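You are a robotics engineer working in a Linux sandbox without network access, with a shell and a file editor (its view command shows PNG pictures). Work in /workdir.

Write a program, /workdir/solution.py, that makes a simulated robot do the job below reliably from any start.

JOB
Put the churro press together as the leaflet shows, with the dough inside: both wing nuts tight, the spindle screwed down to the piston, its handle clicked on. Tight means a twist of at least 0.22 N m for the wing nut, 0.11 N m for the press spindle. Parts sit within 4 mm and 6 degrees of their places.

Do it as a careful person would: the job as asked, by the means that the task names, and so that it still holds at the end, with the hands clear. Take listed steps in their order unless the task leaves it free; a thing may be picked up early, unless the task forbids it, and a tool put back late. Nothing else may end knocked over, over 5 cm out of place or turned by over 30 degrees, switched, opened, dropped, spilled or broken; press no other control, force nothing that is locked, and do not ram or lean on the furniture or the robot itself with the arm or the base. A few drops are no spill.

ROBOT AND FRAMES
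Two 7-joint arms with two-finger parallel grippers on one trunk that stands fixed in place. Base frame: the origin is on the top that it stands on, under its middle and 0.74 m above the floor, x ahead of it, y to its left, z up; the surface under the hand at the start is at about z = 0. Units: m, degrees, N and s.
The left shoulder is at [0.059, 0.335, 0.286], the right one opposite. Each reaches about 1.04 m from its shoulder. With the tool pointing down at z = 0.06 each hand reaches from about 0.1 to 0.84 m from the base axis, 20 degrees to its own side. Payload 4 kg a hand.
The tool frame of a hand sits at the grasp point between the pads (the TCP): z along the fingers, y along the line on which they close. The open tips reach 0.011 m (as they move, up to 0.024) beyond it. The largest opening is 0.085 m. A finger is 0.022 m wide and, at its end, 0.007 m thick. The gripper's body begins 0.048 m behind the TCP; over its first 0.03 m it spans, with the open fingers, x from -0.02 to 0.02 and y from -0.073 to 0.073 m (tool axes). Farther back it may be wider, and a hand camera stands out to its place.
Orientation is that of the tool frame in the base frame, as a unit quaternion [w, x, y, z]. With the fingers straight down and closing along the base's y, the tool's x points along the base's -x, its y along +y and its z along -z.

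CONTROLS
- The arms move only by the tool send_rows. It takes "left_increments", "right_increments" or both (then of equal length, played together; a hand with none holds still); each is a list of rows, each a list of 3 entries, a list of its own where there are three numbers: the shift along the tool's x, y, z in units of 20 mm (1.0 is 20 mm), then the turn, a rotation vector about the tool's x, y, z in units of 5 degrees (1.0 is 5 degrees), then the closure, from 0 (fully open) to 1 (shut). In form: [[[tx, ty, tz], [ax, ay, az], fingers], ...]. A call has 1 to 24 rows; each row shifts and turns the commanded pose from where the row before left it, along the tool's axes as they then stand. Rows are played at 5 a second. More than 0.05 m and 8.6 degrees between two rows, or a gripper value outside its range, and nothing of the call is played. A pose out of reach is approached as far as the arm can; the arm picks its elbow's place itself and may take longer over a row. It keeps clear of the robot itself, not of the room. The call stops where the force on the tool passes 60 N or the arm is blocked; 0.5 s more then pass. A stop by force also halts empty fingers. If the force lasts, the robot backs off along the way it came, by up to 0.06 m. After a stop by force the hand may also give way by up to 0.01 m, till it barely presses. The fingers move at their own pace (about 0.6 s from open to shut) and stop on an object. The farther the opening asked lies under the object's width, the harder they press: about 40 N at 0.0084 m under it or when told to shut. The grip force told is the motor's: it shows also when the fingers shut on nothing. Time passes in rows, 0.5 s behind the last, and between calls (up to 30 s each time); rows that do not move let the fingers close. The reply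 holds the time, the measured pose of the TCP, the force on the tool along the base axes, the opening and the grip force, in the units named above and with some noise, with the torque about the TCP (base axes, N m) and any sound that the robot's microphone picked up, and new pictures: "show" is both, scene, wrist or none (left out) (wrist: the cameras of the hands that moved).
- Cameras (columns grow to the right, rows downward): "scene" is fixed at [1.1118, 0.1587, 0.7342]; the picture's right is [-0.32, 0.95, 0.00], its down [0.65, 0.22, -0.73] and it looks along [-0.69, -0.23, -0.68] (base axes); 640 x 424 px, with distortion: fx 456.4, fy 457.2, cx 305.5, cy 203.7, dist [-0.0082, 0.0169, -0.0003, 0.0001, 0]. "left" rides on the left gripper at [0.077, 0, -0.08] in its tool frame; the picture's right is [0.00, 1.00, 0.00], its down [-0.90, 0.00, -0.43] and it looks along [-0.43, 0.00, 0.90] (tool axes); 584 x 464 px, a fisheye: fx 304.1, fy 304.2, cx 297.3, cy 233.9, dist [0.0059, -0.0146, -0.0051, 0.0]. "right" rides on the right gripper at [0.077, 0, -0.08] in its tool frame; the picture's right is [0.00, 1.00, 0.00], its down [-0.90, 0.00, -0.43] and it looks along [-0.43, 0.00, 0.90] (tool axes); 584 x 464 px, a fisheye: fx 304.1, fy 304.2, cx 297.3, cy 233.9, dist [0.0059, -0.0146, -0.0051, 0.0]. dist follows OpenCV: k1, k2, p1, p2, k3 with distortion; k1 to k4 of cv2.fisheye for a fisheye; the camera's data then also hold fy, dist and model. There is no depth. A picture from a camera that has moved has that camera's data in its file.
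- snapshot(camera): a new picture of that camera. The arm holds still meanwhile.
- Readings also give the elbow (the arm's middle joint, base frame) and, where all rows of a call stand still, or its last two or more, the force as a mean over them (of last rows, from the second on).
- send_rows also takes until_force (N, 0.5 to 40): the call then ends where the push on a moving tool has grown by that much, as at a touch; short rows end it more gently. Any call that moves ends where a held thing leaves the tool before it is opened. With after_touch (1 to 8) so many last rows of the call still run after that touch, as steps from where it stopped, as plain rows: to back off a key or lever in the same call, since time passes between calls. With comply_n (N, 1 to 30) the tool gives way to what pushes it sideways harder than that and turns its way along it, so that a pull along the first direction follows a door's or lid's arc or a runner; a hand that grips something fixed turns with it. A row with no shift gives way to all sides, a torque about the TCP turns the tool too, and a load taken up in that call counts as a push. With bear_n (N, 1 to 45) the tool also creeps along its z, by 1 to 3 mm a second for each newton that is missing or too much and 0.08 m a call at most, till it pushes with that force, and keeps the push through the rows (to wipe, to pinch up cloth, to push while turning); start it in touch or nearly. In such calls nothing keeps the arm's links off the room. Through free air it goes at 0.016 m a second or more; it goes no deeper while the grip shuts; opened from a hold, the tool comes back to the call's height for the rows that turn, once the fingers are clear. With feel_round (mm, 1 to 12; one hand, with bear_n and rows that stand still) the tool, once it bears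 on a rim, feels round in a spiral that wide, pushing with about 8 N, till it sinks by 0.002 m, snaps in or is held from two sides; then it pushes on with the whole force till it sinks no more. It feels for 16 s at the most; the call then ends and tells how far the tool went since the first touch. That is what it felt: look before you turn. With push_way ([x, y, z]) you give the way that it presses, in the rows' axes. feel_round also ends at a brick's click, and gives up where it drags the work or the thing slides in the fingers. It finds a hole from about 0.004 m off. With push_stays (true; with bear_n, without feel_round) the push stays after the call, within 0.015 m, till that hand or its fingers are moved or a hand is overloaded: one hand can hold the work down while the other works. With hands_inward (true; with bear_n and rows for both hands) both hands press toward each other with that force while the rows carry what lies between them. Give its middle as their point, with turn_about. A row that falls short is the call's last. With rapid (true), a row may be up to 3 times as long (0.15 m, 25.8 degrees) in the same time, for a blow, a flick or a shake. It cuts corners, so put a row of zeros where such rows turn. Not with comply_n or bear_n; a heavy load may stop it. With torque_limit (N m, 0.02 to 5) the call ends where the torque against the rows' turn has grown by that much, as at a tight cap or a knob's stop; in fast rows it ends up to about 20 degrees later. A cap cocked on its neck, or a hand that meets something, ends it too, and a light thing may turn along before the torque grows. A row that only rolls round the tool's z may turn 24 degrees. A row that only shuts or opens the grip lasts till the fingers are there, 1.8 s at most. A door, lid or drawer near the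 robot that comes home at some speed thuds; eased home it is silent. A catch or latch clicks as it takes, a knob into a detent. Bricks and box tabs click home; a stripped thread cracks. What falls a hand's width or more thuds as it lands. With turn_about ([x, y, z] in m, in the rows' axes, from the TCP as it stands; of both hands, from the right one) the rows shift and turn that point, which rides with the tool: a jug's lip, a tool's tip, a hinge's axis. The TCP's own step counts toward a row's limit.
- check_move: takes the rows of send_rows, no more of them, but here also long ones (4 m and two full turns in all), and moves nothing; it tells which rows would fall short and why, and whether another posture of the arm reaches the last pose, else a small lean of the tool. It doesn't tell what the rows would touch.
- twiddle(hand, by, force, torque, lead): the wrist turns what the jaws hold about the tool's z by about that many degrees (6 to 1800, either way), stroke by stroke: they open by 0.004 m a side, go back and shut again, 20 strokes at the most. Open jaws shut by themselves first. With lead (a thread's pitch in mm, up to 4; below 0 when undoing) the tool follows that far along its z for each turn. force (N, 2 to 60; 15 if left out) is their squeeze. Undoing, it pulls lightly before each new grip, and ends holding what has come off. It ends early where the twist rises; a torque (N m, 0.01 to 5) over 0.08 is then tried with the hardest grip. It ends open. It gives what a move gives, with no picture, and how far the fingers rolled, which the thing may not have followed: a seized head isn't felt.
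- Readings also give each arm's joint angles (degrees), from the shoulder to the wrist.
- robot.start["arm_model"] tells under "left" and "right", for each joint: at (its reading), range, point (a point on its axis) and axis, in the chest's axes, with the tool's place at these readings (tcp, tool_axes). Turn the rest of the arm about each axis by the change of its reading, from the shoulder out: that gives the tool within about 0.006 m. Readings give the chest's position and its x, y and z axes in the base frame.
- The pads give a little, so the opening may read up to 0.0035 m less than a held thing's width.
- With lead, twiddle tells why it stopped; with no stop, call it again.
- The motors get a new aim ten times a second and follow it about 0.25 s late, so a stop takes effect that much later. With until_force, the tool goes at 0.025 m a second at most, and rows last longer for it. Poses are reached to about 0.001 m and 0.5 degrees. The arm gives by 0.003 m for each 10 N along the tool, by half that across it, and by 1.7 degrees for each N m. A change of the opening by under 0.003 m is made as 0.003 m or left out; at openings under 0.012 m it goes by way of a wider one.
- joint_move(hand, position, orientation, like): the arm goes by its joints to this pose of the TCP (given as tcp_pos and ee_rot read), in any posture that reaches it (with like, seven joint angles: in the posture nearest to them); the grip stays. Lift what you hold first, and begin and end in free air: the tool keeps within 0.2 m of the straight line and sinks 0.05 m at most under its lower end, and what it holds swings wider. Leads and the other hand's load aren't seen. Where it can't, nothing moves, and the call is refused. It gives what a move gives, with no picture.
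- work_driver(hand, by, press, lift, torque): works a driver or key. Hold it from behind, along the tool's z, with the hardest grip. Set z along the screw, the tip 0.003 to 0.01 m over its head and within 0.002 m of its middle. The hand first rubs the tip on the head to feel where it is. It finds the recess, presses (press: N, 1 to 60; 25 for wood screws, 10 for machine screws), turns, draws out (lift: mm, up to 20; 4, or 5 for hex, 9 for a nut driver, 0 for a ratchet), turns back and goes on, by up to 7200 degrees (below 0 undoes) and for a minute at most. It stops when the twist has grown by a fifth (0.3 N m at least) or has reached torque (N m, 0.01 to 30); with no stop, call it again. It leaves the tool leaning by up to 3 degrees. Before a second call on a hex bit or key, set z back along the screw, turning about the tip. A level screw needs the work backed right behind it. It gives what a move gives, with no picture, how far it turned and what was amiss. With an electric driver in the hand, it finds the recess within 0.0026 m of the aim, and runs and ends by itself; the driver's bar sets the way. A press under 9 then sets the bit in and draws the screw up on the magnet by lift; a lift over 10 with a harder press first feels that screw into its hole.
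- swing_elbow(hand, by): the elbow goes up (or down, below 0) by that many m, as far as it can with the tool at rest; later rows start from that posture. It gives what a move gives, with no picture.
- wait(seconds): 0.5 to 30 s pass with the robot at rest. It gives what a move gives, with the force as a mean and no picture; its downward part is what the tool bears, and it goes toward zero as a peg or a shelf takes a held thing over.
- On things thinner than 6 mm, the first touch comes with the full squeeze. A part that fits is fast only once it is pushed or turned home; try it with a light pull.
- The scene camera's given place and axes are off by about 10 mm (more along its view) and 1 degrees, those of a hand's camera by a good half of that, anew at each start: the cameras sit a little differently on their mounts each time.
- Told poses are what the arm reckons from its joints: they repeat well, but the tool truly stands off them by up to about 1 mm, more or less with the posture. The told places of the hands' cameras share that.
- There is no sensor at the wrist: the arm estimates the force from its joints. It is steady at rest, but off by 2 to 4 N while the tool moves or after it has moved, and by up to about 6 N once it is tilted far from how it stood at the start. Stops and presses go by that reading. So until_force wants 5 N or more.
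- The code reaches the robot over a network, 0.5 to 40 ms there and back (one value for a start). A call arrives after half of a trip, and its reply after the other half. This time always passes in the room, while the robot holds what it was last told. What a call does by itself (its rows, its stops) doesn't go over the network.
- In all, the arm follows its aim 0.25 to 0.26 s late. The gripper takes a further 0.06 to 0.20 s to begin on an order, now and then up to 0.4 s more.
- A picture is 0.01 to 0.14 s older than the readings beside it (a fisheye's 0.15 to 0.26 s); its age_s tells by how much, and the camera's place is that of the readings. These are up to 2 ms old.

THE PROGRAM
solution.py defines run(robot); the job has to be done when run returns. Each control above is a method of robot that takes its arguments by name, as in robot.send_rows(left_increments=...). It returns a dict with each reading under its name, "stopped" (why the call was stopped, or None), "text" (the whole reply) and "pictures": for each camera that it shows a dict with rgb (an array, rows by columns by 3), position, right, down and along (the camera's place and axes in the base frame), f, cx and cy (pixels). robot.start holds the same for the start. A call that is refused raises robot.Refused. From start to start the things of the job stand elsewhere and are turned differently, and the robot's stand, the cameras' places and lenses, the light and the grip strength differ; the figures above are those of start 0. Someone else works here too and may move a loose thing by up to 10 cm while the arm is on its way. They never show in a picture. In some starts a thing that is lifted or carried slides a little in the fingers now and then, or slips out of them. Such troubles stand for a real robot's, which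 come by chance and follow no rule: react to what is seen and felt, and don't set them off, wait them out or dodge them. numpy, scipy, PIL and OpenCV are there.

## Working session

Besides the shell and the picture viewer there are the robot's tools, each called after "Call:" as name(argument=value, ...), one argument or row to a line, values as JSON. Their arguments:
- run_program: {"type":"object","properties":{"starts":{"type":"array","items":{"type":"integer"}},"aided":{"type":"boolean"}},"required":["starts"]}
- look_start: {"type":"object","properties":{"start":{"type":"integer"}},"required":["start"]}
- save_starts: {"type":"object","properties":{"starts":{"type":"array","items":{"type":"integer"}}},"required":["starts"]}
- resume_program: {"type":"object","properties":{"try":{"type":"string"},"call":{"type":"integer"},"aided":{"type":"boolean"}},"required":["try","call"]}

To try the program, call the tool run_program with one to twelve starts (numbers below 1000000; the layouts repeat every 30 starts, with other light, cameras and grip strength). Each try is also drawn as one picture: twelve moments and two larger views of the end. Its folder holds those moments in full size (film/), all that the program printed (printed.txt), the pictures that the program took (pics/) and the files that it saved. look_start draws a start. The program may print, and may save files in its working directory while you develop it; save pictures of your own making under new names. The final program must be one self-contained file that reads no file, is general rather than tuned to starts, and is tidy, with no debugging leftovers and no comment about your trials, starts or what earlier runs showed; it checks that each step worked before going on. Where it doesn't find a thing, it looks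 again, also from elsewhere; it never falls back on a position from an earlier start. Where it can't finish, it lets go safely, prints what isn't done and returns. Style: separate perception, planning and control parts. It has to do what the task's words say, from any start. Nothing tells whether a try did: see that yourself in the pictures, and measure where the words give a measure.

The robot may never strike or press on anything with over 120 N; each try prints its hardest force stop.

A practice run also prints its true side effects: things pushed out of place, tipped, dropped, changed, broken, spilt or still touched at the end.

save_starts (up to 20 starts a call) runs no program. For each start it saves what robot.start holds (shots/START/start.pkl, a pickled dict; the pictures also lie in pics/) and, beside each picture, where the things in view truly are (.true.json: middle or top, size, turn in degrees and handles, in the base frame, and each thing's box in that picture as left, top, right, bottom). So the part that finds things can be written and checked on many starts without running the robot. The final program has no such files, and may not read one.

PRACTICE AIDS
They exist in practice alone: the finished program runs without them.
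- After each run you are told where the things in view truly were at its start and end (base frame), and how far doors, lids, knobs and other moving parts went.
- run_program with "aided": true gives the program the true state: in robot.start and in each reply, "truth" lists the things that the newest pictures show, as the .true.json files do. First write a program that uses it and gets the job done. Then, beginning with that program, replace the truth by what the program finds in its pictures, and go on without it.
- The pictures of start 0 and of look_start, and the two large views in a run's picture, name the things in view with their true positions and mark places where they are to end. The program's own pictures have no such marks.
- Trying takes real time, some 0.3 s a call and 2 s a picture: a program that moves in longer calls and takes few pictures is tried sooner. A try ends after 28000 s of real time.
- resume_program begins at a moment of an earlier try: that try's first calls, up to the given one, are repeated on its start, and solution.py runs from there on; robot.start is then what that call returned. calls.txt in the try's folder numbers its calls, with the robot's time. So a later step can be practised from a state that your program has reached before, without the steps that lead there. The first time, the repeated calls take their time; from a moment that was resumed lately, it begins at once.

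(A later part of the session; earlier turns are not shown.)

```bash
cd /workdir; cat src/4_control.py src/3_planning.py
```

```text
# ======================================================================================================
# Arm control
# ======================================================================================================

class Link:
    """The line to the robot, with its newest readings and all that it has heard."""

    def __init__(self, robot):
        self.robot, self.readings, self.sounds = robot, robot.start, []

    def call(self, control, **arguments):
        try:
            reply = getattr(self.robot, control)(**arguments)
        except self.robot.Refused as refusal:
            raise Refusal(f"{control} was refused: {refusal}") from None
        if "left_tcp_pos" in reply:
            self.readings = reply
        self.sounds += [line for line in reply["text"].splitlines() if line.startswith("heard")]
        return reply


class Arm:
    """One arm with its gripper and camera. aim is the pose it was last told, load what it holds, in the tool frame."""

    def __init__(self, link, side):
        self.link, self.side = link, side
        start = link.readings
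        chest = frame(start["chest position"], np.transpose(start["chest axes"]))
        self.reach = Reach(carry(chest, start["arm_model"][side]["point"][1]))
        self.camera = Camera(start["pictures"][side])
        self.aim, self.gap, self.load = self.pose, FULL_GAP, None

    def reading(self, name):
        return self.link.readings[f"{self.side}_{name}"]

    @property
    def pose(self):
        return frame(self.reading("tcp_pos"), Rotation.from_quat(np.roll(self.reading("ee_rot"), -1)).as_matrix())

    @property
    def held(self):
        """A list of what it holds, in the base frame."""
        return moved([self.load], self.pose) if self.load else []

    @property
    def hand(self):
        return Thing(gripper(self.reading("finger_gap")), self.pose)

    def view(self, picture):
        return View(picture, self.camera, Thing(jaws(self.reading("finger_gap")), self.pose))

    def look(self):
        return self.view(self.link.call("snapshot", camera=self.side)["pictures"][self.side])

    def rows(self, poses):
        closure = float(np.clip(1 - self.gap / FULL_GAP, 0, 1))
        steps = [inv(before) @ after for before, after in zip([self.aim, *poses], poses)]
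        return {f"{self.side}_increments": [
            [(step[:3, 3] / 0.02).tolist(), (Rotation.from_matrix(step[:3, :3]).as_rotvec(degrees=True) / 5).tolist(), closure]
            for step in steps]}

    def play(self, poses, **options):
        """Sends the tool through these poses, one a row. Gives the reason if it was stopped."""
        for first in range(0, len(poses), 24):
            batch = poses[first:first + 24]
            stopped = self.link.call("send_rows", **self.rows(batch), **options)["stopped"]
            way = batch[-1][:3, 3] - self.aim[:3, 3]
            if not stopped:
                self.aim = batch[-1]
            elif "row's line" in stopped and norm(way) > 0:
                self.aim = shift(*way * ((self.pose[:3, 3] - self.aim[:3, 3]) @ way) / (way @ way)) @ self.aim
            else:
                self.aim = self.pose
            self.check_load(stopped)
            if stopped:
                return stopped
        return None

    def check_load(self, stopped):
        if self.load and ("left the tool" in (stopped or "") or self.reading("finger_gap") < 3 * MM):
            lost, self.load = self.held[0], None
            raise Slipped(lost)

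    def can_follow(self, poses):
        some = poses[::-int(np.ceil(len(poses) / 24))][::-1]
        return "fall short" not in self.link.call("check_move", **self.rows(some))["text"]

    def rest(self, rows=2):
        self.play([self.aim] * rows)

    def follow(self, poses):
        """Moves through free air and comes to rest."""
        stopped = self.play([*poses, poses[-1], poses[-1]])
        if stopped:
            raise Setback(stopped)
        distance, angle = apart(self.pose, poses[-1])
        if distance > 6 * MM or angle > 3:
            self.aim = self.pose
            raise Setback(f"the {self.side} hand fell short by {distance / MM:.0f} mm and {angle:.0f} degrees")

    def move(self, goal):
        self.follow(straight(self.aim, goal, 0.03))

    def route(self, goal, obstacles):
        carried = [Thing(gripper(self.reading("finger_gap") if self.load else self.gap), np.eye(4))]
        return self.reach.route(self.aim, goal, carried + [self.load] * bool(self.load), surfaces(obstacles))

    def lower(self, goal, force):
        """Goes slowly to the goal. Tells whether it touched something before."""
        return bool(self.play([*straight(self.aim, goal, 4 * MM), goal], until_force=force))

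    def reach_in(self, goal):
        """Goes slowly to where the open fingers stand round a part."""
        if self.lower(goal, 8) and (inv(self.pose) @ goal)[2, 3] > 2.5 * MM:
            raise Setback("the fingers met something on their way in")

    def press(self, force, rows, **options):
        """Pushes straight down with this force for some rows."""
        stopped = self.play([self.aim] * rows, bear_n=force, push_way=(-self.aim[2, :3]).tolist(), **options)
        if not stopped:
            self.aim = raised(self.pose, -max(0, self.reading("contact_force")[2]) / 1500)

    def go_by_joints(self, goal, like):
        orientation = np.roll(Rotation.from_matrix(goal[:3, :3]).as_quat(), 1)
        stopped = self.link.call("joint_move", hand=self.side, position=goal[:3, 3].tolist(),
                                 orientation=orientation.tolist(), like=list(like))["stopped"]
        self.aim = self.pose if stopped else goal
        self.check_load(stopped)

    def rise(self, by):
        """Draws straight up out of contact, then tells the arm its pose anew, which is in doubt after a touch."""
        self.play([self.reach.within(pose) for pose in straight(self.aim, raised(self.aim, by), 0.015)])
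        self.go_by_joints(self.pose, self.reading("joint angles"))

    def raise_elbow(self):
        self.link.call("swing_elbow", hand=self.side, by=0.2)

    def set_fingers(self, gap):
        """Opens or shuts the fingers and gives the opening they come to."""
        self.gap = gap
        for _ in range(3):
            if not self.play([self.aim]):
                break
        return self.reading("finger_gap")

    def grip(self, part, width=None):
        """Shuts the fingers on the part; on a soft one in short steps, as they overshoot after a long one."""
        for extra in (10, 4.5) if part.squeeze else ():
            self.set_fingers((part.squeeze + extra) * MM)
        gap = self.set_fingers(part.squeeze * MM)
        if part.squeeze:
            self.rest()
            if self.reading("grasp_force") < 0.6:
                raise Setback("the fingers feel nothing")
        elif not -4 < gap / MM - (width or part.width) < 2:
            raise Setback(f"the fingers closed to {gap / MM:.1f} mm")

    def let_go(self, gap):
        self.load = None
        self.set_fingers(gap)

    def twist(self):
        """The torque against a clockwise turn, read at rest."""
        self.rest(1)
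        return self.reading("torque")[2]


# ======================================================================================================
# Planning
# ======================================================================================================

WRIST = 0.3095                    # from the TCP back to the wrist
NEAREST, FARTHEST = 0.26, 0.72    # from the shoulder to the wrist
MOST_ROLL = 140
LEANS = (0, 8, 16, 24, -8, -16)   # above 0 the camera rises over the part and the wrist draws away from it
OVER_LOOSE_PARTS = 0.115
OVER_EVERYTHING = 0.37
ROW_LENGTH, ROW_TURN = 0.04, 8.0
STAND_OFF = 0.05                  # from where a hand goes straight in to a fallen part
MEETING = np.array([0.45, 0, 0.45])
LETTING_GO = 12                   # mm by which a hand opens as it passes a part on


def yaw_of(tool):
    return np.degrees(np.arctan2(-tool[0, 1], tool[1, 1]))


def straight(start, goal, pace=ROW_LENGTH, spin=0, turn_pace=ROW_TURN):
    """Poses a row apart from start to goal; spin degrees of the turn are made about the vertical."""
    rest = Rotation.from_matrix((inv(start) @ turn("z", -spin) @ goal)[:3, :3]).as_rotvec()
    way = goal[:3, 3] - start[:3, 3]
    count = int(max(1, np.ceil(norm(way) / pace - 1e-6), np.ceil((abs(spin) + np.degrees(norm(rest))) / turn_pace - 1e-6)))
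    return [frame(start[:3, 3] + share * way, (turn("z", share * spin) @ start @ nudge([0, 0, 0, *share * rest]))[:3, :3])
            for share in np.arange(1, count + 1) / count]


class Reach:
    """Where one arm gets with its elbow up. Roll is the hand's turn away from the middle of its last joint."""

    def __init__(self, shoulder):
        self.shoulder = shoulder

    def to_wrist(self, tool):
        return carry(tool, (0, 0, -WRIST)) - self.shoulder

    def bearing(self, tool):
        x, y, _ = self.to_wrist(tool)
        return np.degrees(np.arctan2(y, x))

    def roll(self, tool):
        return wrap(yaw_of(tool) - self.bearing(tool) - 180)

    def pointing_down(self, place, roll=0):
        return shift(*place) @ turn("z", self.bearing(shift(*place) @ DOWN) + 180 + roll) @ DOWN

    def strain(self, tool):
        """0 where the arm is at ease, infinite where it does not get."""
        stretch, roll = norm(self.to_wrist(tool)), abs(self.roll(tool))
        if not NEAREST <= stretch <= FARTHEST or roll > MOST_ROLL:
            return np.inf
        return (max(0, 0.30 - stretch, stretch - 0.67) / 0.025) ** 2 + (roll / MOST_ROLL) ** 4

    def within(self, tool):
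        """The pose itself, or the nearest one at its height that is in reach."""
        way = self.to_wrist(tool)
        low, high = (np.sqrt(max(limit ** 2 - way[2] ** 2, 0.01)) for limit in (NEAREST - 0.005, FARTHEST + 0.005))
        return shift(*way[:2] * (np.clip(norm(way[:2]), low, high) / norm(way[:2]) - 1)) @ tool

    def route(self, start, goal, carried, obstacles):
        """Up, across and down, as low as the obstacles allow. carried holds things in the tool frame."""
        spin = self.roll(goal) - self.roll(start) + wrap(self.bearing(goal) - self.bearing(start))
        if norm(goal[:2, 3] - start[:2, 3]) < 0.008 and apart(start, goal)[1] < 3:
            return [self.within(pose) for pose in straight(start, goal)]
        hangs = start[2, 3] - carry(start, surfaces(carried))[:, 2].min()
        z = max(start[2, 3], goal[2, 3], OVER_LOOSE_PARTS + hangs)
        while True:
            across = [self.within(pose) for pose in straight(at_height(start, z), at_height(goal, z), spin=spin)]
            if z > OVER_EVERYTHING or all(clearance(moved(carried, pose), obstacles) > 0.02 for pose in across):
                break
            z += 0.015
        up, down = straight(start, at_height(start, z)), straight(at_height(goal, z), goal)
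        return [*map(self.within, up), *across, *map(self.within, down)]


def holding(part, lean):
    """The pose of the tool in the frame of the part that it holds."""
    tips = (part.tips + 11 * abs(np.sin(np.radians(lean)))) * MM
    return shift(z=tips) @ DOWN @ turn("y", lean) @ shift(z=-tip_reach(part.width * MM))


def open_gap(part, width=None):
    return ((width or part.width) + part.spread) * MM


def tightness(room):
    """0 where there is room enough, infinite where things would touch."""
    return np.inf if room < 3 * MM else (max(0, 0.016 - room) / 0.004) ** 2


def crowding(part, tool, obstacles):
    return tightness(clearance([Thing(gripper(open_gap(part)), tool)], obstacles))


@dataclass
class Plan:
    """One way of carrying a part to the stand: yaw is its heading as it is taken, way_round that on the stand."""
    cost: float
    side: str
    tool: np.ndarray
    thing: Thing
    lean: float
    yaw: float
    way_round: float


def passing_height(part, bench):
    """The height (mm) at which the part's foot is clear of all that is on the stand."""
    return max(bench.top() / MM, part.entry) + 15


def placings(part, bench, reach, hold):
    """The cost of each way round at which the part can be put on the stand with this hold, the cheapest first."""
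    press, costs = surfaces(bench.press().values()), []
    for way_round in part.ways_round:
        high, low = (bench.seat(part, height) @ turn("z", way_round) @ hold
                     for height in (passing_height(part, bench), part.release))
        cost = max(reach.strain(high), reach.strain(low))
        if cost < np.inf:
            costs.append((cost + crowding(part, low, press), way_round))
    return sorted(costs)


def plans(part, thing, bench, reaches):
    """The ways of carrying this thing to its place."""
    obstacles, found = surfaces([*bench.things(without=thing), *bench.arm_bases]), []
    yaws = range(0, 360, 15) if part.model.is_round else heading(thing.pose) + np.array([0, 180])
    for (side, reach), lean in product(reaches.items(), LEANS):
        hold = holding(part, lean)
        place_cost, way_round = min(placings(part, bench, reach, hold), default=(np.inf, 0))
        for yaw in yaws if place_cost < np.inf else ():
            tool = facing(thing, yaw) @ hold
            cost = max(reach.strain(tool), reach.strain(raised(tool, 0.05)))
            if cost < np.inf:
                cost += crowding(part, tool, obstacles) + place_cost + (abs(lean) / 8) * (1 if lean > 0 else 1.6)
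                found.append(Plan(cost, side, tool, thing, lean, yaw, way_round))
    return [plan for plan in found if plan.cost < np.inf]


@dataclass
class Rescue:
    """One way of picking up a fallen part.

    hold is the tool in the part's frame; taking is that of the other hand, if that has to take the part over.
    """
    cost: float
    side: str
    tool: np.ndarray
    hold: np.ndarray
    width: float
    taking: np.ndarray = None


def spins(model, step):
    return [turn("z", yaw) for yaw in range(0, 360, step if model.is_round else 180)]


@lru_cache(maxsize=16)
def pinches(part):
    """The cost, hold and width of each grip on a part other than the usual ones."""
    body, found = np.vstack([surface(part.model), rims(ALL_ROUND[part.model])]), []
    for (width, x, z, axis), angle, side, depth in product(PINCHES[part.model], range(0, 360, 15), (0, 180), (3, 6, 10)):
        across = {"x": turn("z", 90), "y": np.eye(4), "z": turn("x", 90)}[axis]
        hold = backed(shift(x * MM, 0, z * MM) @ across @ turn("y", angle) @ turn("z", side), tip_reach(width * MM) - depth * MM)
        if clearance([Thing(gripper((width + 4) * MM), hold)], body) > 0:
            found += [((10 - depth) / 2, spin @ hold, width) for spin in spins(part.model, 15)]
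    return found


def levelled(tool, width):
    """The tool, rolled about its finger tips till they close along a level line."""
    tips = shift(z=tip_reach(width * MM))
    return tool @ tips @ turn("x", np.degrees(np.arctan2(tool[2, 1], -tool[2, 2]))) @ inv(tips)


@lru_cache(maxsize=16)
def moving_gripper(narrow, wide):
    """The hand with all the room that its fingers need to move between these openings."""
    return Model((*gripper(narrow).shapes, *jaws(wide).shapes[:6]))


def takings(part, hold, width, leans):
    """The cost and hold of each way in which a second hand can take a part from one that has this hold on it."""
    giver = moving_gripper(width * MM, (width + LETTING_GO) * MM)
    taker = moving_gripper(part.width * MM, open_gap(part))
    found = []
    for spin, lean, aside in product(spins(part.model, 30), leans, (0,) if part.model.is_round else (0, -6, 6)):
        taking = spin @ shift(aside * MM) @ holding(part, lean)
        room = room_between([Thing(giver, hold)], [Thing(taker, taking)])
        if room > 3 * MM:
            room = min(room, room_between([Thing(giver, backed(hold, 0.02))], [Thing(taker, taking)]),
                       room_between([Thing(giver, hold)], [Thing(taker, backed(taking, 0.02))]))
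            found.append((tightness(room) / 2 + abs(lean) / 8 + abs(aside) / 2, taking))
    return [entry for entry in found if entry[0] < np.inf]


def fit_leans(part, bench, reach):
    """The leans of the usual hold with which this arm can put the part on the stand."""
    return [lean for lean in LEANS if min(placings(part, bench, reach, holding(part, lean)), default=[np.inf])[0] < np.inf]


def ways_up(part, pose):
    """The pose and, for a part that looks the same upside down, its reverse; but none of these standing on its head."""
    if part.model not in REVERSIBLE:
        return [pose]
    return [way for way in (pose, pose @ shift(z=part.model.height) @ turn("x", 180)) if slant(way) < 120]


def rescues(part, pose, bench, reaches):
    """The ways of picking up a part that lies at this pose, in any attitude."""
    floor = max(0, carry(pose, rims(ALL_ROUND[part.model]))[:, 2].min())
    obstacles = [*bench.obstacles(), *bench.arm_bases]
    leans = {side: fit_leans(part, bench, reach) for side, reach in reaches.items()}
    usual = [(abs(lean) / 8, spin @ holding(part, lean), part.width, lean) for spin in spins(part.model, 15) for lean in LEANS]
    found = []
    for cost, hold, width, lean in [*usual, *((cost + 8, hold, width, None) for cost, hold, width in pinches(part))]:
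        tool = levelled(pose @ hold, width)
        tilt, askew = 180 - slant(tool), apart(tool, pose @ hold)[1]
        if tilt < 48 and askew < 26 and carry(tool, surface(gripper(width * MM)))[:, 2].min() > floor + 1.5 * MM:
            found += [(Rescue(cost + (tilt / 18) ** 2 + (askew / 8) ** 2 + reach.strain(tool), side, tool, hold, width), lean)
                      for side, reach in reaches.items() if lean is None or lean in leans[side]]
    kept = []
    for rescue, lean in sorted(found, key=lambda entry: entry[0].cost):
        if len(kept) == 40 or rescue.cost == np.inf:
            break
        opened = [Thing(gripper(open_gap(part, rescue.width)), backed(rescue.tool, by)) for by in (0, 0.025, STAND_OFF)]
        shut = [Thing(jaws(rescue.width * MM), rescue.tool)]
        rescue.cost += tightness(min(room_between(opened, obstacles), room_between(shut, obstacles) + 6 * MM))
        if lean is None and rescue.cost < np.inf:
            cost, rescue.taking = min(takings(part, rescue.hold, rescue.width, leans[OTHER[rescue.side]]),
                                      key=lambda entry: entry[0], default=(np.inf, None))
            rescue.cost += cost
        kept += [rescue] * bool(rescue.cost < np.inf)
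    return kept


def meetings(part, rescue):
    """Poses of the part at which the two hands face each other across the middle, the easiest first."""
    given, taken = rescue.hold[:3, 2], rescue.taking[:3, 2]
    across = towards(MEETING, MEETING + (0, 1 if rescue.side == "right" else -1, 0))
    own = towards(middle_of(part.model), middle_of(part.model) + given - taken)
    poses = [across @ turn("z", degrees) @ inv(own) for degrees in range(0, 360, 30)]
    return sorted(poses, key=lambda pose: pose[:3, :3] @ (given + taken) @ (-1, 0, 1) - 0.1 * (pose @ rescue.taking)[2, 0])
```

```bash
cd /workdir; cat src/1_models.py
```

```text
"""Puts the churro press together with two arms and their wrist cameras.

The file has five parts: the models of the things, perception, planning, arm control and the job itself.
Poses are 4 x 4 matrices in the base frame; a thing's own frame has its origin in the middle of its foot.
"""
from contextlib import suppress
from dataclasses import dataclass
from functools import lru_cache
from itertools import product

import cv2
import numpy as np
from numpy.lib.stride_tricks import sliding_window_view
from numpy.linalg import inv, norm
from scipy.ndimage import gaussian_filter, gaussian_filter1d
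from scipy.spatial.transform import Rotation

MM = 0.001
SIDES = ("left", "right")
OTHER = {"left": "right", "right": "left"}


class Setback(Exception):
    """A step did not come off; it may be tried again."""


class Refusal(Setback):
    """The robot did not take an order."""


class Astray(Setback):
    """The part does not stand where it can be taken in the usual way."""


class Slipped(Setback):
    """The held thing has left the fingers."""

    def __init__(self, thing):
        super().__init__("it slipped out of the fingers")
        self.thing = thing


class Stuck(Exception):
    """The job cannot go on."""


# ======================================================================================================
# Geometry and models
# ======================================================================================================

def frame(position=(0, 0, 0), rotation=np.eye(3)):
    pose = np.eye(4)
    pose[:3, :3], pose[:3, 3] = rotation, position
    return pose


def shift(x=0.0, y=0.0, z=0.0):
    return frame((x, y, z))


def turn(axis, degrees):
    return frame(rotation=Rotation.from_euler(axis, degrees, degrees=True).as_matrix())


def nudge(six):
    """The pose given by a shift and a rotation vector."""
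    return frame(six[:3], Rotation.from_rotvec(six[3:]).as_matrix())


def carry(pose, points):
    return np.asarray(points) @ pose[:3, :3].T + pose[:3, 3]


def raised(pose, by):
    return shift(z=by) @ pose


def backed(tool, by):
    return tool @ shift(z=-by)


def at_height(pose, z):
    return raised(pose, z - pose[2, 3])


def wrap(degrees):
    return (degrees + 180.0) % 360.0 - 180.0


def heading(pose):
    return np.degrees(np.arctan2(pose[1, 0], pose[0, 0]))


def slant(pose):
    return np.degrees(np.arccos(np.clip(pose[2, 2], -1, 1)))


def apart(a, b):
    """Distance and angle in degrees between two poses."""
    return norm(a[:3, 3] - b[:3, 3]), np.degrees(Rotation.from_matrix(a[:3, :3].T @ b[:3, :3]).magnitude())


def towards(origin, goal):
    """A frame at the origin whose z points at the goal."""
    return frame(origin, Rotation.align_vectors([np.subtract(goal, origin)], [(0, 0, 1)])[0].as_matrix())


def upright(pose):
    return shift(*pose[:3, 3]) @ turn("z", heading(pose))


def circle(x, y, z, radius):
    """Points and tangents along a level circle."""
    angle = np.linspace(0, 2 * np.pi, int(np.clip(2800 * radius, 20, 64)), endpoint=False)
    c, s, zero = np.cos(angle), np.sin(angle), 0 * angle
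    return np.stack([x + radius * c, y + radius * s, z + zero], 1), np.stack([-s, c, zero], 1)


def line(a, b):
    """Points and tangents along a straight edge, short of its ends."""
    a, way = np.array(a), np.subtract(b, a)
    along = np.linspace(0.12, 0.88, int(np.clip(250 * norm(way), 3, 18)))
    return a + along[:, None] * way, np.tile(way / norm(way), (len(along), 1))


def slab(start, way, low, high):
    """The stretch of each ray that lies between two planes."""
    way = np.where(np.abs(way) < 1e-9, 1e-9, way)
    a, b = (low - start) / way, (high - start) / way
    return np.minimum(a, b), np.maximum(a, b)


class Round:
    """An upright cylinder or tube, given in mm.

    edges names the lines that show in a picture: t top, f foot, b and u the bore's upper and under mouth, s sides.
    """

    def __init__(self, radius, foot, top, edges="", colour=None, bore=0, x=0):
        self.radius, self.foot, self.top, self.bore, self.x = (MM * v for v in (radius, foot, top, bore, x))
        self.edges, self.colour = edges, colour

    def lines(self, letters, eye=None):
        rings = {"t": (self.top, self.radius), "f": (self.foot, self.radius),
                 "b": (self.top, self.bore), "u": (self.foot, self.bore)}
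        found = [circle(self.x, 0, *rings[letter]) for letter in letters if letter in rings]
        if "s" in letters and np.hypot(eye[0] - self.x, eye[1]) > 1.3 * self.radius:
            towards = np.arctan2(eye[1], eye[0] - self.x)
            spread = np.arccos(self.radius / np.hypot(eye[0] - self.x, eye[1]))
            for angle in (towards - spread, towards + spread):
                x, y = self.x + self.radius * np.cos(angle), self.radius * np.sin(angle)
                found.append(line((x, y, self.foot), (x, y, self.top)))
        return found

    def face(self):
        return circle(self.x, 0, self.top, (self.radius + max(self.bore, 0.3 * self.radius)) / 2)[0][::2]

    def distance(self, points):
        return np.maximum(np.hypot(points[:, 0] - self.x, points[:, 1]) - self.radius,
                          np.maximum(self.foot - points[:, 2], points[:, 2] - self.top))

    def stops(self, start, way, grow):
        """Which of the rays from start to start + way pass through it."""
        flat, flat_way = start[:, :2] - (self.x, 0), way[:, :2]
        a, b = (flat_way ** 2).sum(1) + 1e-12, (flat * flat_way).sum(1)

        def inside(radius):
            half = np.sqrt(np.maximum(b * b - a * ((flat ** 2).sum(1) - radius ** 2), 0))
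            return (-b - half) / a, (-b + half) / a

        low, high = slab(start[:, 2], way[:, 2], self.foot - grow, self.top + grow)
        enters, leaves = inside(self.radius + grow)
        enters, leaves = np.maximum(np.maximum(low, enters), 0), np.minimum(np.minimum(high, leaves), 1)
        hit = enters < leaves
        if self.bore:
            opens, closes = inside(self.bore - grow)
            hit &= (enters < opens) | (leaves > closes)
        return hit


class Block:
    """A box between the given limits in mm; edges as for Round."""

    def __init__(self, xs, ys, zs, edges="", colour=None):
        self.low, self.high = MM * np.sort(np.array([xs, ys, zs], float)).T
        self.foot, self.top, self.edges, self.colour = self.low[2], self.high[2], edges, colour

    def lines(self, letters, eye=None):
        (x0, y0, _), (x1, y1, _) = self.low, self.high
        corners = [(x0, y0), (x1, y0), (x1, y1), (x0, y1)]
        level = [line((*corners[i - 1], z), (*corners[i], z))
                 for letter, z in (("t", self.top), ("f", self.foot)) if letter in letters for i in range(4)]
        return level + [line((*corner, self.foot), (*corner, self.top)) for corner in corners if "s" in letters]

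    def face(self):
        middle, size = (self.low + self.high) / 2, self.high - self.low
        xs, ys = (middle[i] + size[i] * np.linspace(-0.38, 0.38, count) if count > 1 else middle[i:i + 1]
                  for i, count in enumerate(np.clip(size[:2] / (6, 14) / MM, (4, 1), 7).astype(int)))
        return np.array([(x, y, self.top) for x in xs for y in ys])

    def distance(self, points):
        return np.maximum(self.low - points, points - self.high).max(1)

    def stops(self, start, way, grow):
        enters, leaves = slab(start, way, self.low - grow, self.high + grow)
        return np.maximum(enters.max(1), 0) < np.minimum(leaves.min(1), 1)


class Laid:
    """A shape that is stretched, turned and shifted by a matrix."""

    def __init__(self, shape, matrix):
        self.shape, self.matrix, self.back = shape, matrix, inv(matrix)
        self.edges, self.colour = shape.edges, shape.colour

    def lines(self, letters, eye=(0, 0, 0)):
        return [(carry(self.matrix, points), tangents @ self.matrix[:3, :3].T)
                for points, tangents in self.shape.lines(letters, carry(self.back, eye))]

    def face(self):
        return carry(self.matrix, self.shape.face())

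    def stops(self, start, way, grow):
        return self.shape.stops(carry(self.back, start), way @ self.back[:3, :3].T, grow)


@dataclass(frozen=True, eq=False)
class Model:
    """What a thing looks like. A round one has no heading; the others look alike after half a turn."""
    shapes: tuple
    is_round: bool = False

    @property
    def height(self):
        return max(shape.top for shape in self.shapes)


@dataclass(eq=False)
class Thing:
    model: Model
    pose: np.ndarray
    worth: float = 0.0    # how well it fitted the picture it was last seen in, from 0 to 1

    @property
    def place(self):
        return self.pose[:3, 3]


def moved(things, by):
    return [Thing(thing.model, by @ thing.pose) for thing in things]


def facing(thing, yaw):
    """The thing's pose, given the heading nearest to yaw among those at which it looks the same."""
    by = wrap(yaw - heading(thing.pose))
    return thing.pose @ turn("z", by if thing.model.is_round else 180 * (abs(by) > 90))


@lru_cache(maxsize=64)
def surface(model):
    """Points spread over the tops and sides of a model."""
    points = []
    for shape in model.shapes:
        rim = np.vstack([found for found, _ in shape.lines("t")])[::2]
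        points += [shape.face(), *(rim - (0, 0, down) for down in np.arange(0, shape.top - shape.foot, 0.012))]
    return np.vstack(points)


@lru_cache(maxsize=64)
def rims(model):
    """Points along all level edges of a model."""
    return np.vstack([points for shape in model.shapes for points, _ in shape.lines("tf")])


def middle_of(model):
    return (rims(model).min(0) + rims(model).max(0)) / 2


@lru_cache(maxsize=64)
def core(model):
    """Some points that lie within a model's outline from whatever side it is seen."""
    return 0.25 * middle_of(model) + 0.75 * rims(model)[::max(1, len(rims(model)) // 20)]


def surfaces(things):
    return np.vstack([carry(thing.pose, surface(thing.model)) for thing in things])


def clearance(things, points):
    """The least distance, up to 4 cm, from these things to these points; below zero where one is inside."""
    least = 0.04
    for thing in things:
        near, edges = carry(inv(thing.pose), points), rims(thing.model)
        near = near[((near > edges.min(0) - 0.04) & (near < edges.max(0) + 0.04)).all(1)]
        if len(near):
            least = min(least, *(shape.distance(near).min() for shape in thing.model.shapes))
    return least


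def room_between(some, others):
    return min(clearance(some, surfaces(others)), clearance(others, surfaces(some)))


STUD = 55
STAND = Model((
    Block((-85, 85), (-70, 70), (0, 11.6), "tf", "red"),
    Round(34.3, 53, 73.4, "tb", bore=30.2), Round(31, 53, 62.5, "b", bore=17),
    *(shape for x in (-STUD, STUD) for shape in (
        Round(11, 48, 66, x=x), Block((0.6 * x, x), (-7, 7), (53, 63)),
        Round(7.2, 12, 66, x=x), Round(7.2, 66, 176.8, "ts", x=x), Round(3.9, 177, 203.5, "ts", x=x)))))
NOZZLE = Model((
    Round(27.6, 0, 3.7, "t", "brass", bore=23), Round(23.2, 4, 17.9, "ts", bore=17.9),
    Round(21.5, 17, 20.1, "b", "brass", bore=17.9), Round(18, 0, 4.9, "b", "brass", bore=12)), True)
BARREL = Model((Round(27.4, 0, 87.2, "tbs", bore=23.9),), True)
DOUGH = Model((Round(21.7, 2.8, 43, "tf"), Round(21.9, 4, 41, "s"), Round(19, 41, 45, "", "cream")), True)
PISTON = Model((Round(23.4, 1, 11.5, "tf", "pale", bore=9), Round(8.9, 11.5, 46.4, "ts", "pale")), True)
CROSSBAR = Model((
    Block((-70, 70), (-14.9, 14.9), (0.3, 13.7), "tf"), Round(10.9, 0, 14.8, "tb", "brass", bore=6.4),
    *(shape for x in (-1, 1) for shape in (
        Round(4.7, 13, 13.9, "t", x=x * STUD), Block((15 * x, 48 * x), (-14, 14), (12, 13.8), "", "pale")))))
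NUT = Model((
    Round(8.3, 0.7, 11.5, "tfbs", "brass", bore=4.4),
    *(shape for x in (-1, 1) for shape in (
        Block((8 * x, 14 * x), (-2, 2), (2, 14)), Block((13.5 * x, 17.9 * x), (-1.9, 1.9), (8, 18.8), "t", "brass")))))
SPINDLE = Model((
    Round(5.9, 22, 46, "s"), Round(14.6, 47, 58.2, "ts", "busy", bore=5), Round(4.8, 58, 70, "s"),
    Round(3.7, 70, 71.5, "t")), True)
HANDLE = Model((
    Round(11.7, 0.1, 16.5, "fs"), Round(10.1, 16.5, 20.3, "t", "black"),
    *(Block((12 * x, 53.8 * x), (-7.6, 7.6), (4.3, 14.9), "tf", "black") for x in (-1, 1))))
LEAFLET = Model((
    *(Block((-210, 210), (0.53 * z - 97, 0.53 * z - 95), (0, z), "t" * (z in (1, 265)), "pale") for z in range(1, 266, 33)),
    *(Block((75, 165), (0.53 * z - 97, 0.53 * z - 95), (0, z), "", "red") for z in (18, 62))))
ARM_BASE = Model((Round(70, 0, 600),))

# The parts with the edges that show from any side, for when they have fallen.
WING = shift(12.3 * MM, 0, 11 * MM) @ turn("y", -56) @ turn("x", 90) @ np.diag([1.3, 0.7, 1, 1])
LEVER = shift(z=10 * MM) @ turn("y", 90) @ np.diag([0.78, 1, 1, 1])
ALL_ROUND = {
    NOZZLE: Model((Round(27.6, 0, 3.7, "tfs", "brass"), Round(23.1, 4, 19, "tbs", "brass", bore=17.9)), True),
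    BARREL: Model((Round(27.4, 0.4, 87.6, "tfbus", bore=23.9),), True),
    DOUGH: Model((Round(21.8, 0.8, 44.2, "tfs", "cream"),), True),
    PISTON: Model((Round(23.3, 0.3, 11.7, "tfs", "pale"), Round(8.9, 11.7, 47, "ts", "pale")), True),
    CROSSBAR: Model((
        Block((-70, 70), (-14.9, 14.9), (0.1, 13.9), "tfs", "pale"), Round(10.9, 0, 14.8, "tbu", "brass", bore=6.4),
        *(Round(4.7, 0.1, 13.9, "tf", x=x) for x in (-STUD, STUD)))),
    NUT: Model((
        Round(8.3, 0.2, 11.8, "tfbus", "brass", bore=4.2),
        *(Laid(Round(7.5, -1.9, 1.9, "tf", "brass"), turn("z", yaw) @ WING) for yaw in (0, 180)))),
    SPINDLE: Model((Round(5.7, 0.3, 45, "fs", "busy"), Round(14.6, 45, 58, "tfs"), Round(4.8, 58, 71.5, "ts")), True),
    HANDLE: Model((
        Round(11.8, 0.2, 17, "fus", "black", bore=5), Round(10.4, 16.5, 20, "t"),
        *(Laid(Round(8.2, 12, 54.5, "ts", "black"), turn("z", yaw) @ LEVER) for yaw in (0, 180)))),
}

TRAY_FLOOR = 4 * MM
FULL_GAP = 85.5 * MM
DOWN = frame(rotation=np.diag([-1.0, 1.0, -1.0]))


def tip_reach(gap):
    """How far the finger tips stand out beyond the TCP: they swing on arcs."""
    return -0.033 + np.sqrt(0.0575 ** 2 - (gap / 2 - 0.0055) ** 2)


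@lru_cache(maxsize=64)
def jaws(gap):
    """The front of the hand, which shows in its own camera, in the tool frame."""
    half, tip = gap / 2 / MM, tip_reach(gap) / MM
    fingers = (shape for y in (-1, 1) for shape in (
        Block((-11, 11), (y * half, y * (half + 8)), (tip - 12, tip)),
        Block((-12, 12), (y * half, y * (half + 20)), (tip - 42, tip - 12)),
        Block((-20, 20), (y * (half + 1), y * 75), (-100, tip - 42))))
    return Model((*fingers, Block((-20, 20), (-45, 45), (-100, -48)), Round(37.5, -140, -72)))


@lru_cache(maxsize=64)
def gripper(gap):
    """The whole hand with its camera and wrist, in the tool frame."""
    return Model((*jaws(gap).shapes, Block((-56, -30), (-20, 20), (-118, -82)), Block((35, 98), (-16, 16), (-139, -84)),
                  Block((35, 70), (-45, 45), (-162, -139)), Round(47, -360, -140)))


@dataclass(frozen=True)
class Part:
    """How a part is held and where it goes. Lengths in mm; heights on the stand are those of the part's foot."""
    name: str
    model: Model
    width: float          # across the place where it is gripped
    tips: float           # height of the finger tips over its foot
    guide: str            # the thing that centres it
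    entry: float          # height at which it meets its guide
    release: float        # height at which it is let go
    seat: float           # height at which it ends
    x: float = 0          # offset along the line of the posts
    squeeze: float = 0    # opening that holds it; 0 is the full grip
    spread: float = 24    # extra opening for the approach
    pitch: float = 0      # of its thread
    twist: float = 0      # N m that the wrist must be seen to shed as it lets go of the tightened part
    on_dough: bool = False

    @property
    def rest(self):
        """The height at which it comes to rest when it is let go."""
        return self.release if self.pitch else self.seat

    @property
    def ways_round(self):
        """The headings on the stand at which it may be put in."""
        return range(0, 360, 15 if self.model.is_round or self.pitch else 180)


PARTS = (
    Part("nozzle", NOZZLE, 45.7, 12, "stand", 73.4, 63, 63),
    Part("barrel", BARREL, 54.8, 63, "nozzle", 83, 67, 67, spread=22),
    Part("dough", DOUGH, 44.4, 31, "barrel", 155, 127, 83, squeeze=41.2, on_dough=True),
    Part("piston", PISTON, 17.7, 31, "barrel", 155, 130, 128, on_dough=True),
    Part("crossbar", CROSSBAR, 29.9, 2.5, "stand", 205, 178, 178),
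    Part("first wing nut", NUT, 16.7, 2.5, "stand", 205, 199.5, 192, x=STUD, pitch=1.25, twist=0.3),
    Part("second wing nut", NUT, 16.7, 2.5, "stand", 205, 199.5, 192, x=-STUD, pitch=1.25, twist=0.3),
    Part("spindle", SPINDLE, 29.6, 45, "crossbar", 192, 186.5, 176, pitch=1.75, twist=0.18),
    Part("handle", HANDLE, 24, 2.5, "spindle", 248, 237, 236),
)

# Other places by which a fallen part can be picked up: its width, x and z there (mm) and the axis that the pads close on.
PINCHES = {
    NOZZLE: [(55.2, 0, 2, "y")],
    BARREL: [(54.8, 0, 22, "y")],
    DOUGH: [(44.4, 0, 19, "y")],
    PISTON: [(46.6, 0, 6, "y")],
    CROSSBAR: [(29.9, 35, 7, "y"), (14, 45, 7, "z")],
    NUT: [(38, 0, 13, "x"), (19, 13, 10, "z"), (18, 17, 10, "z")],
    SPINDLE: [(11.7, 0, 25, "y")],
    HANDLE: [(16, 38, 10, "y"), (12.5, 44, 10, "z")],
}
REVERSIBLE = (BARREL, DOUGH, HANDLE)
```

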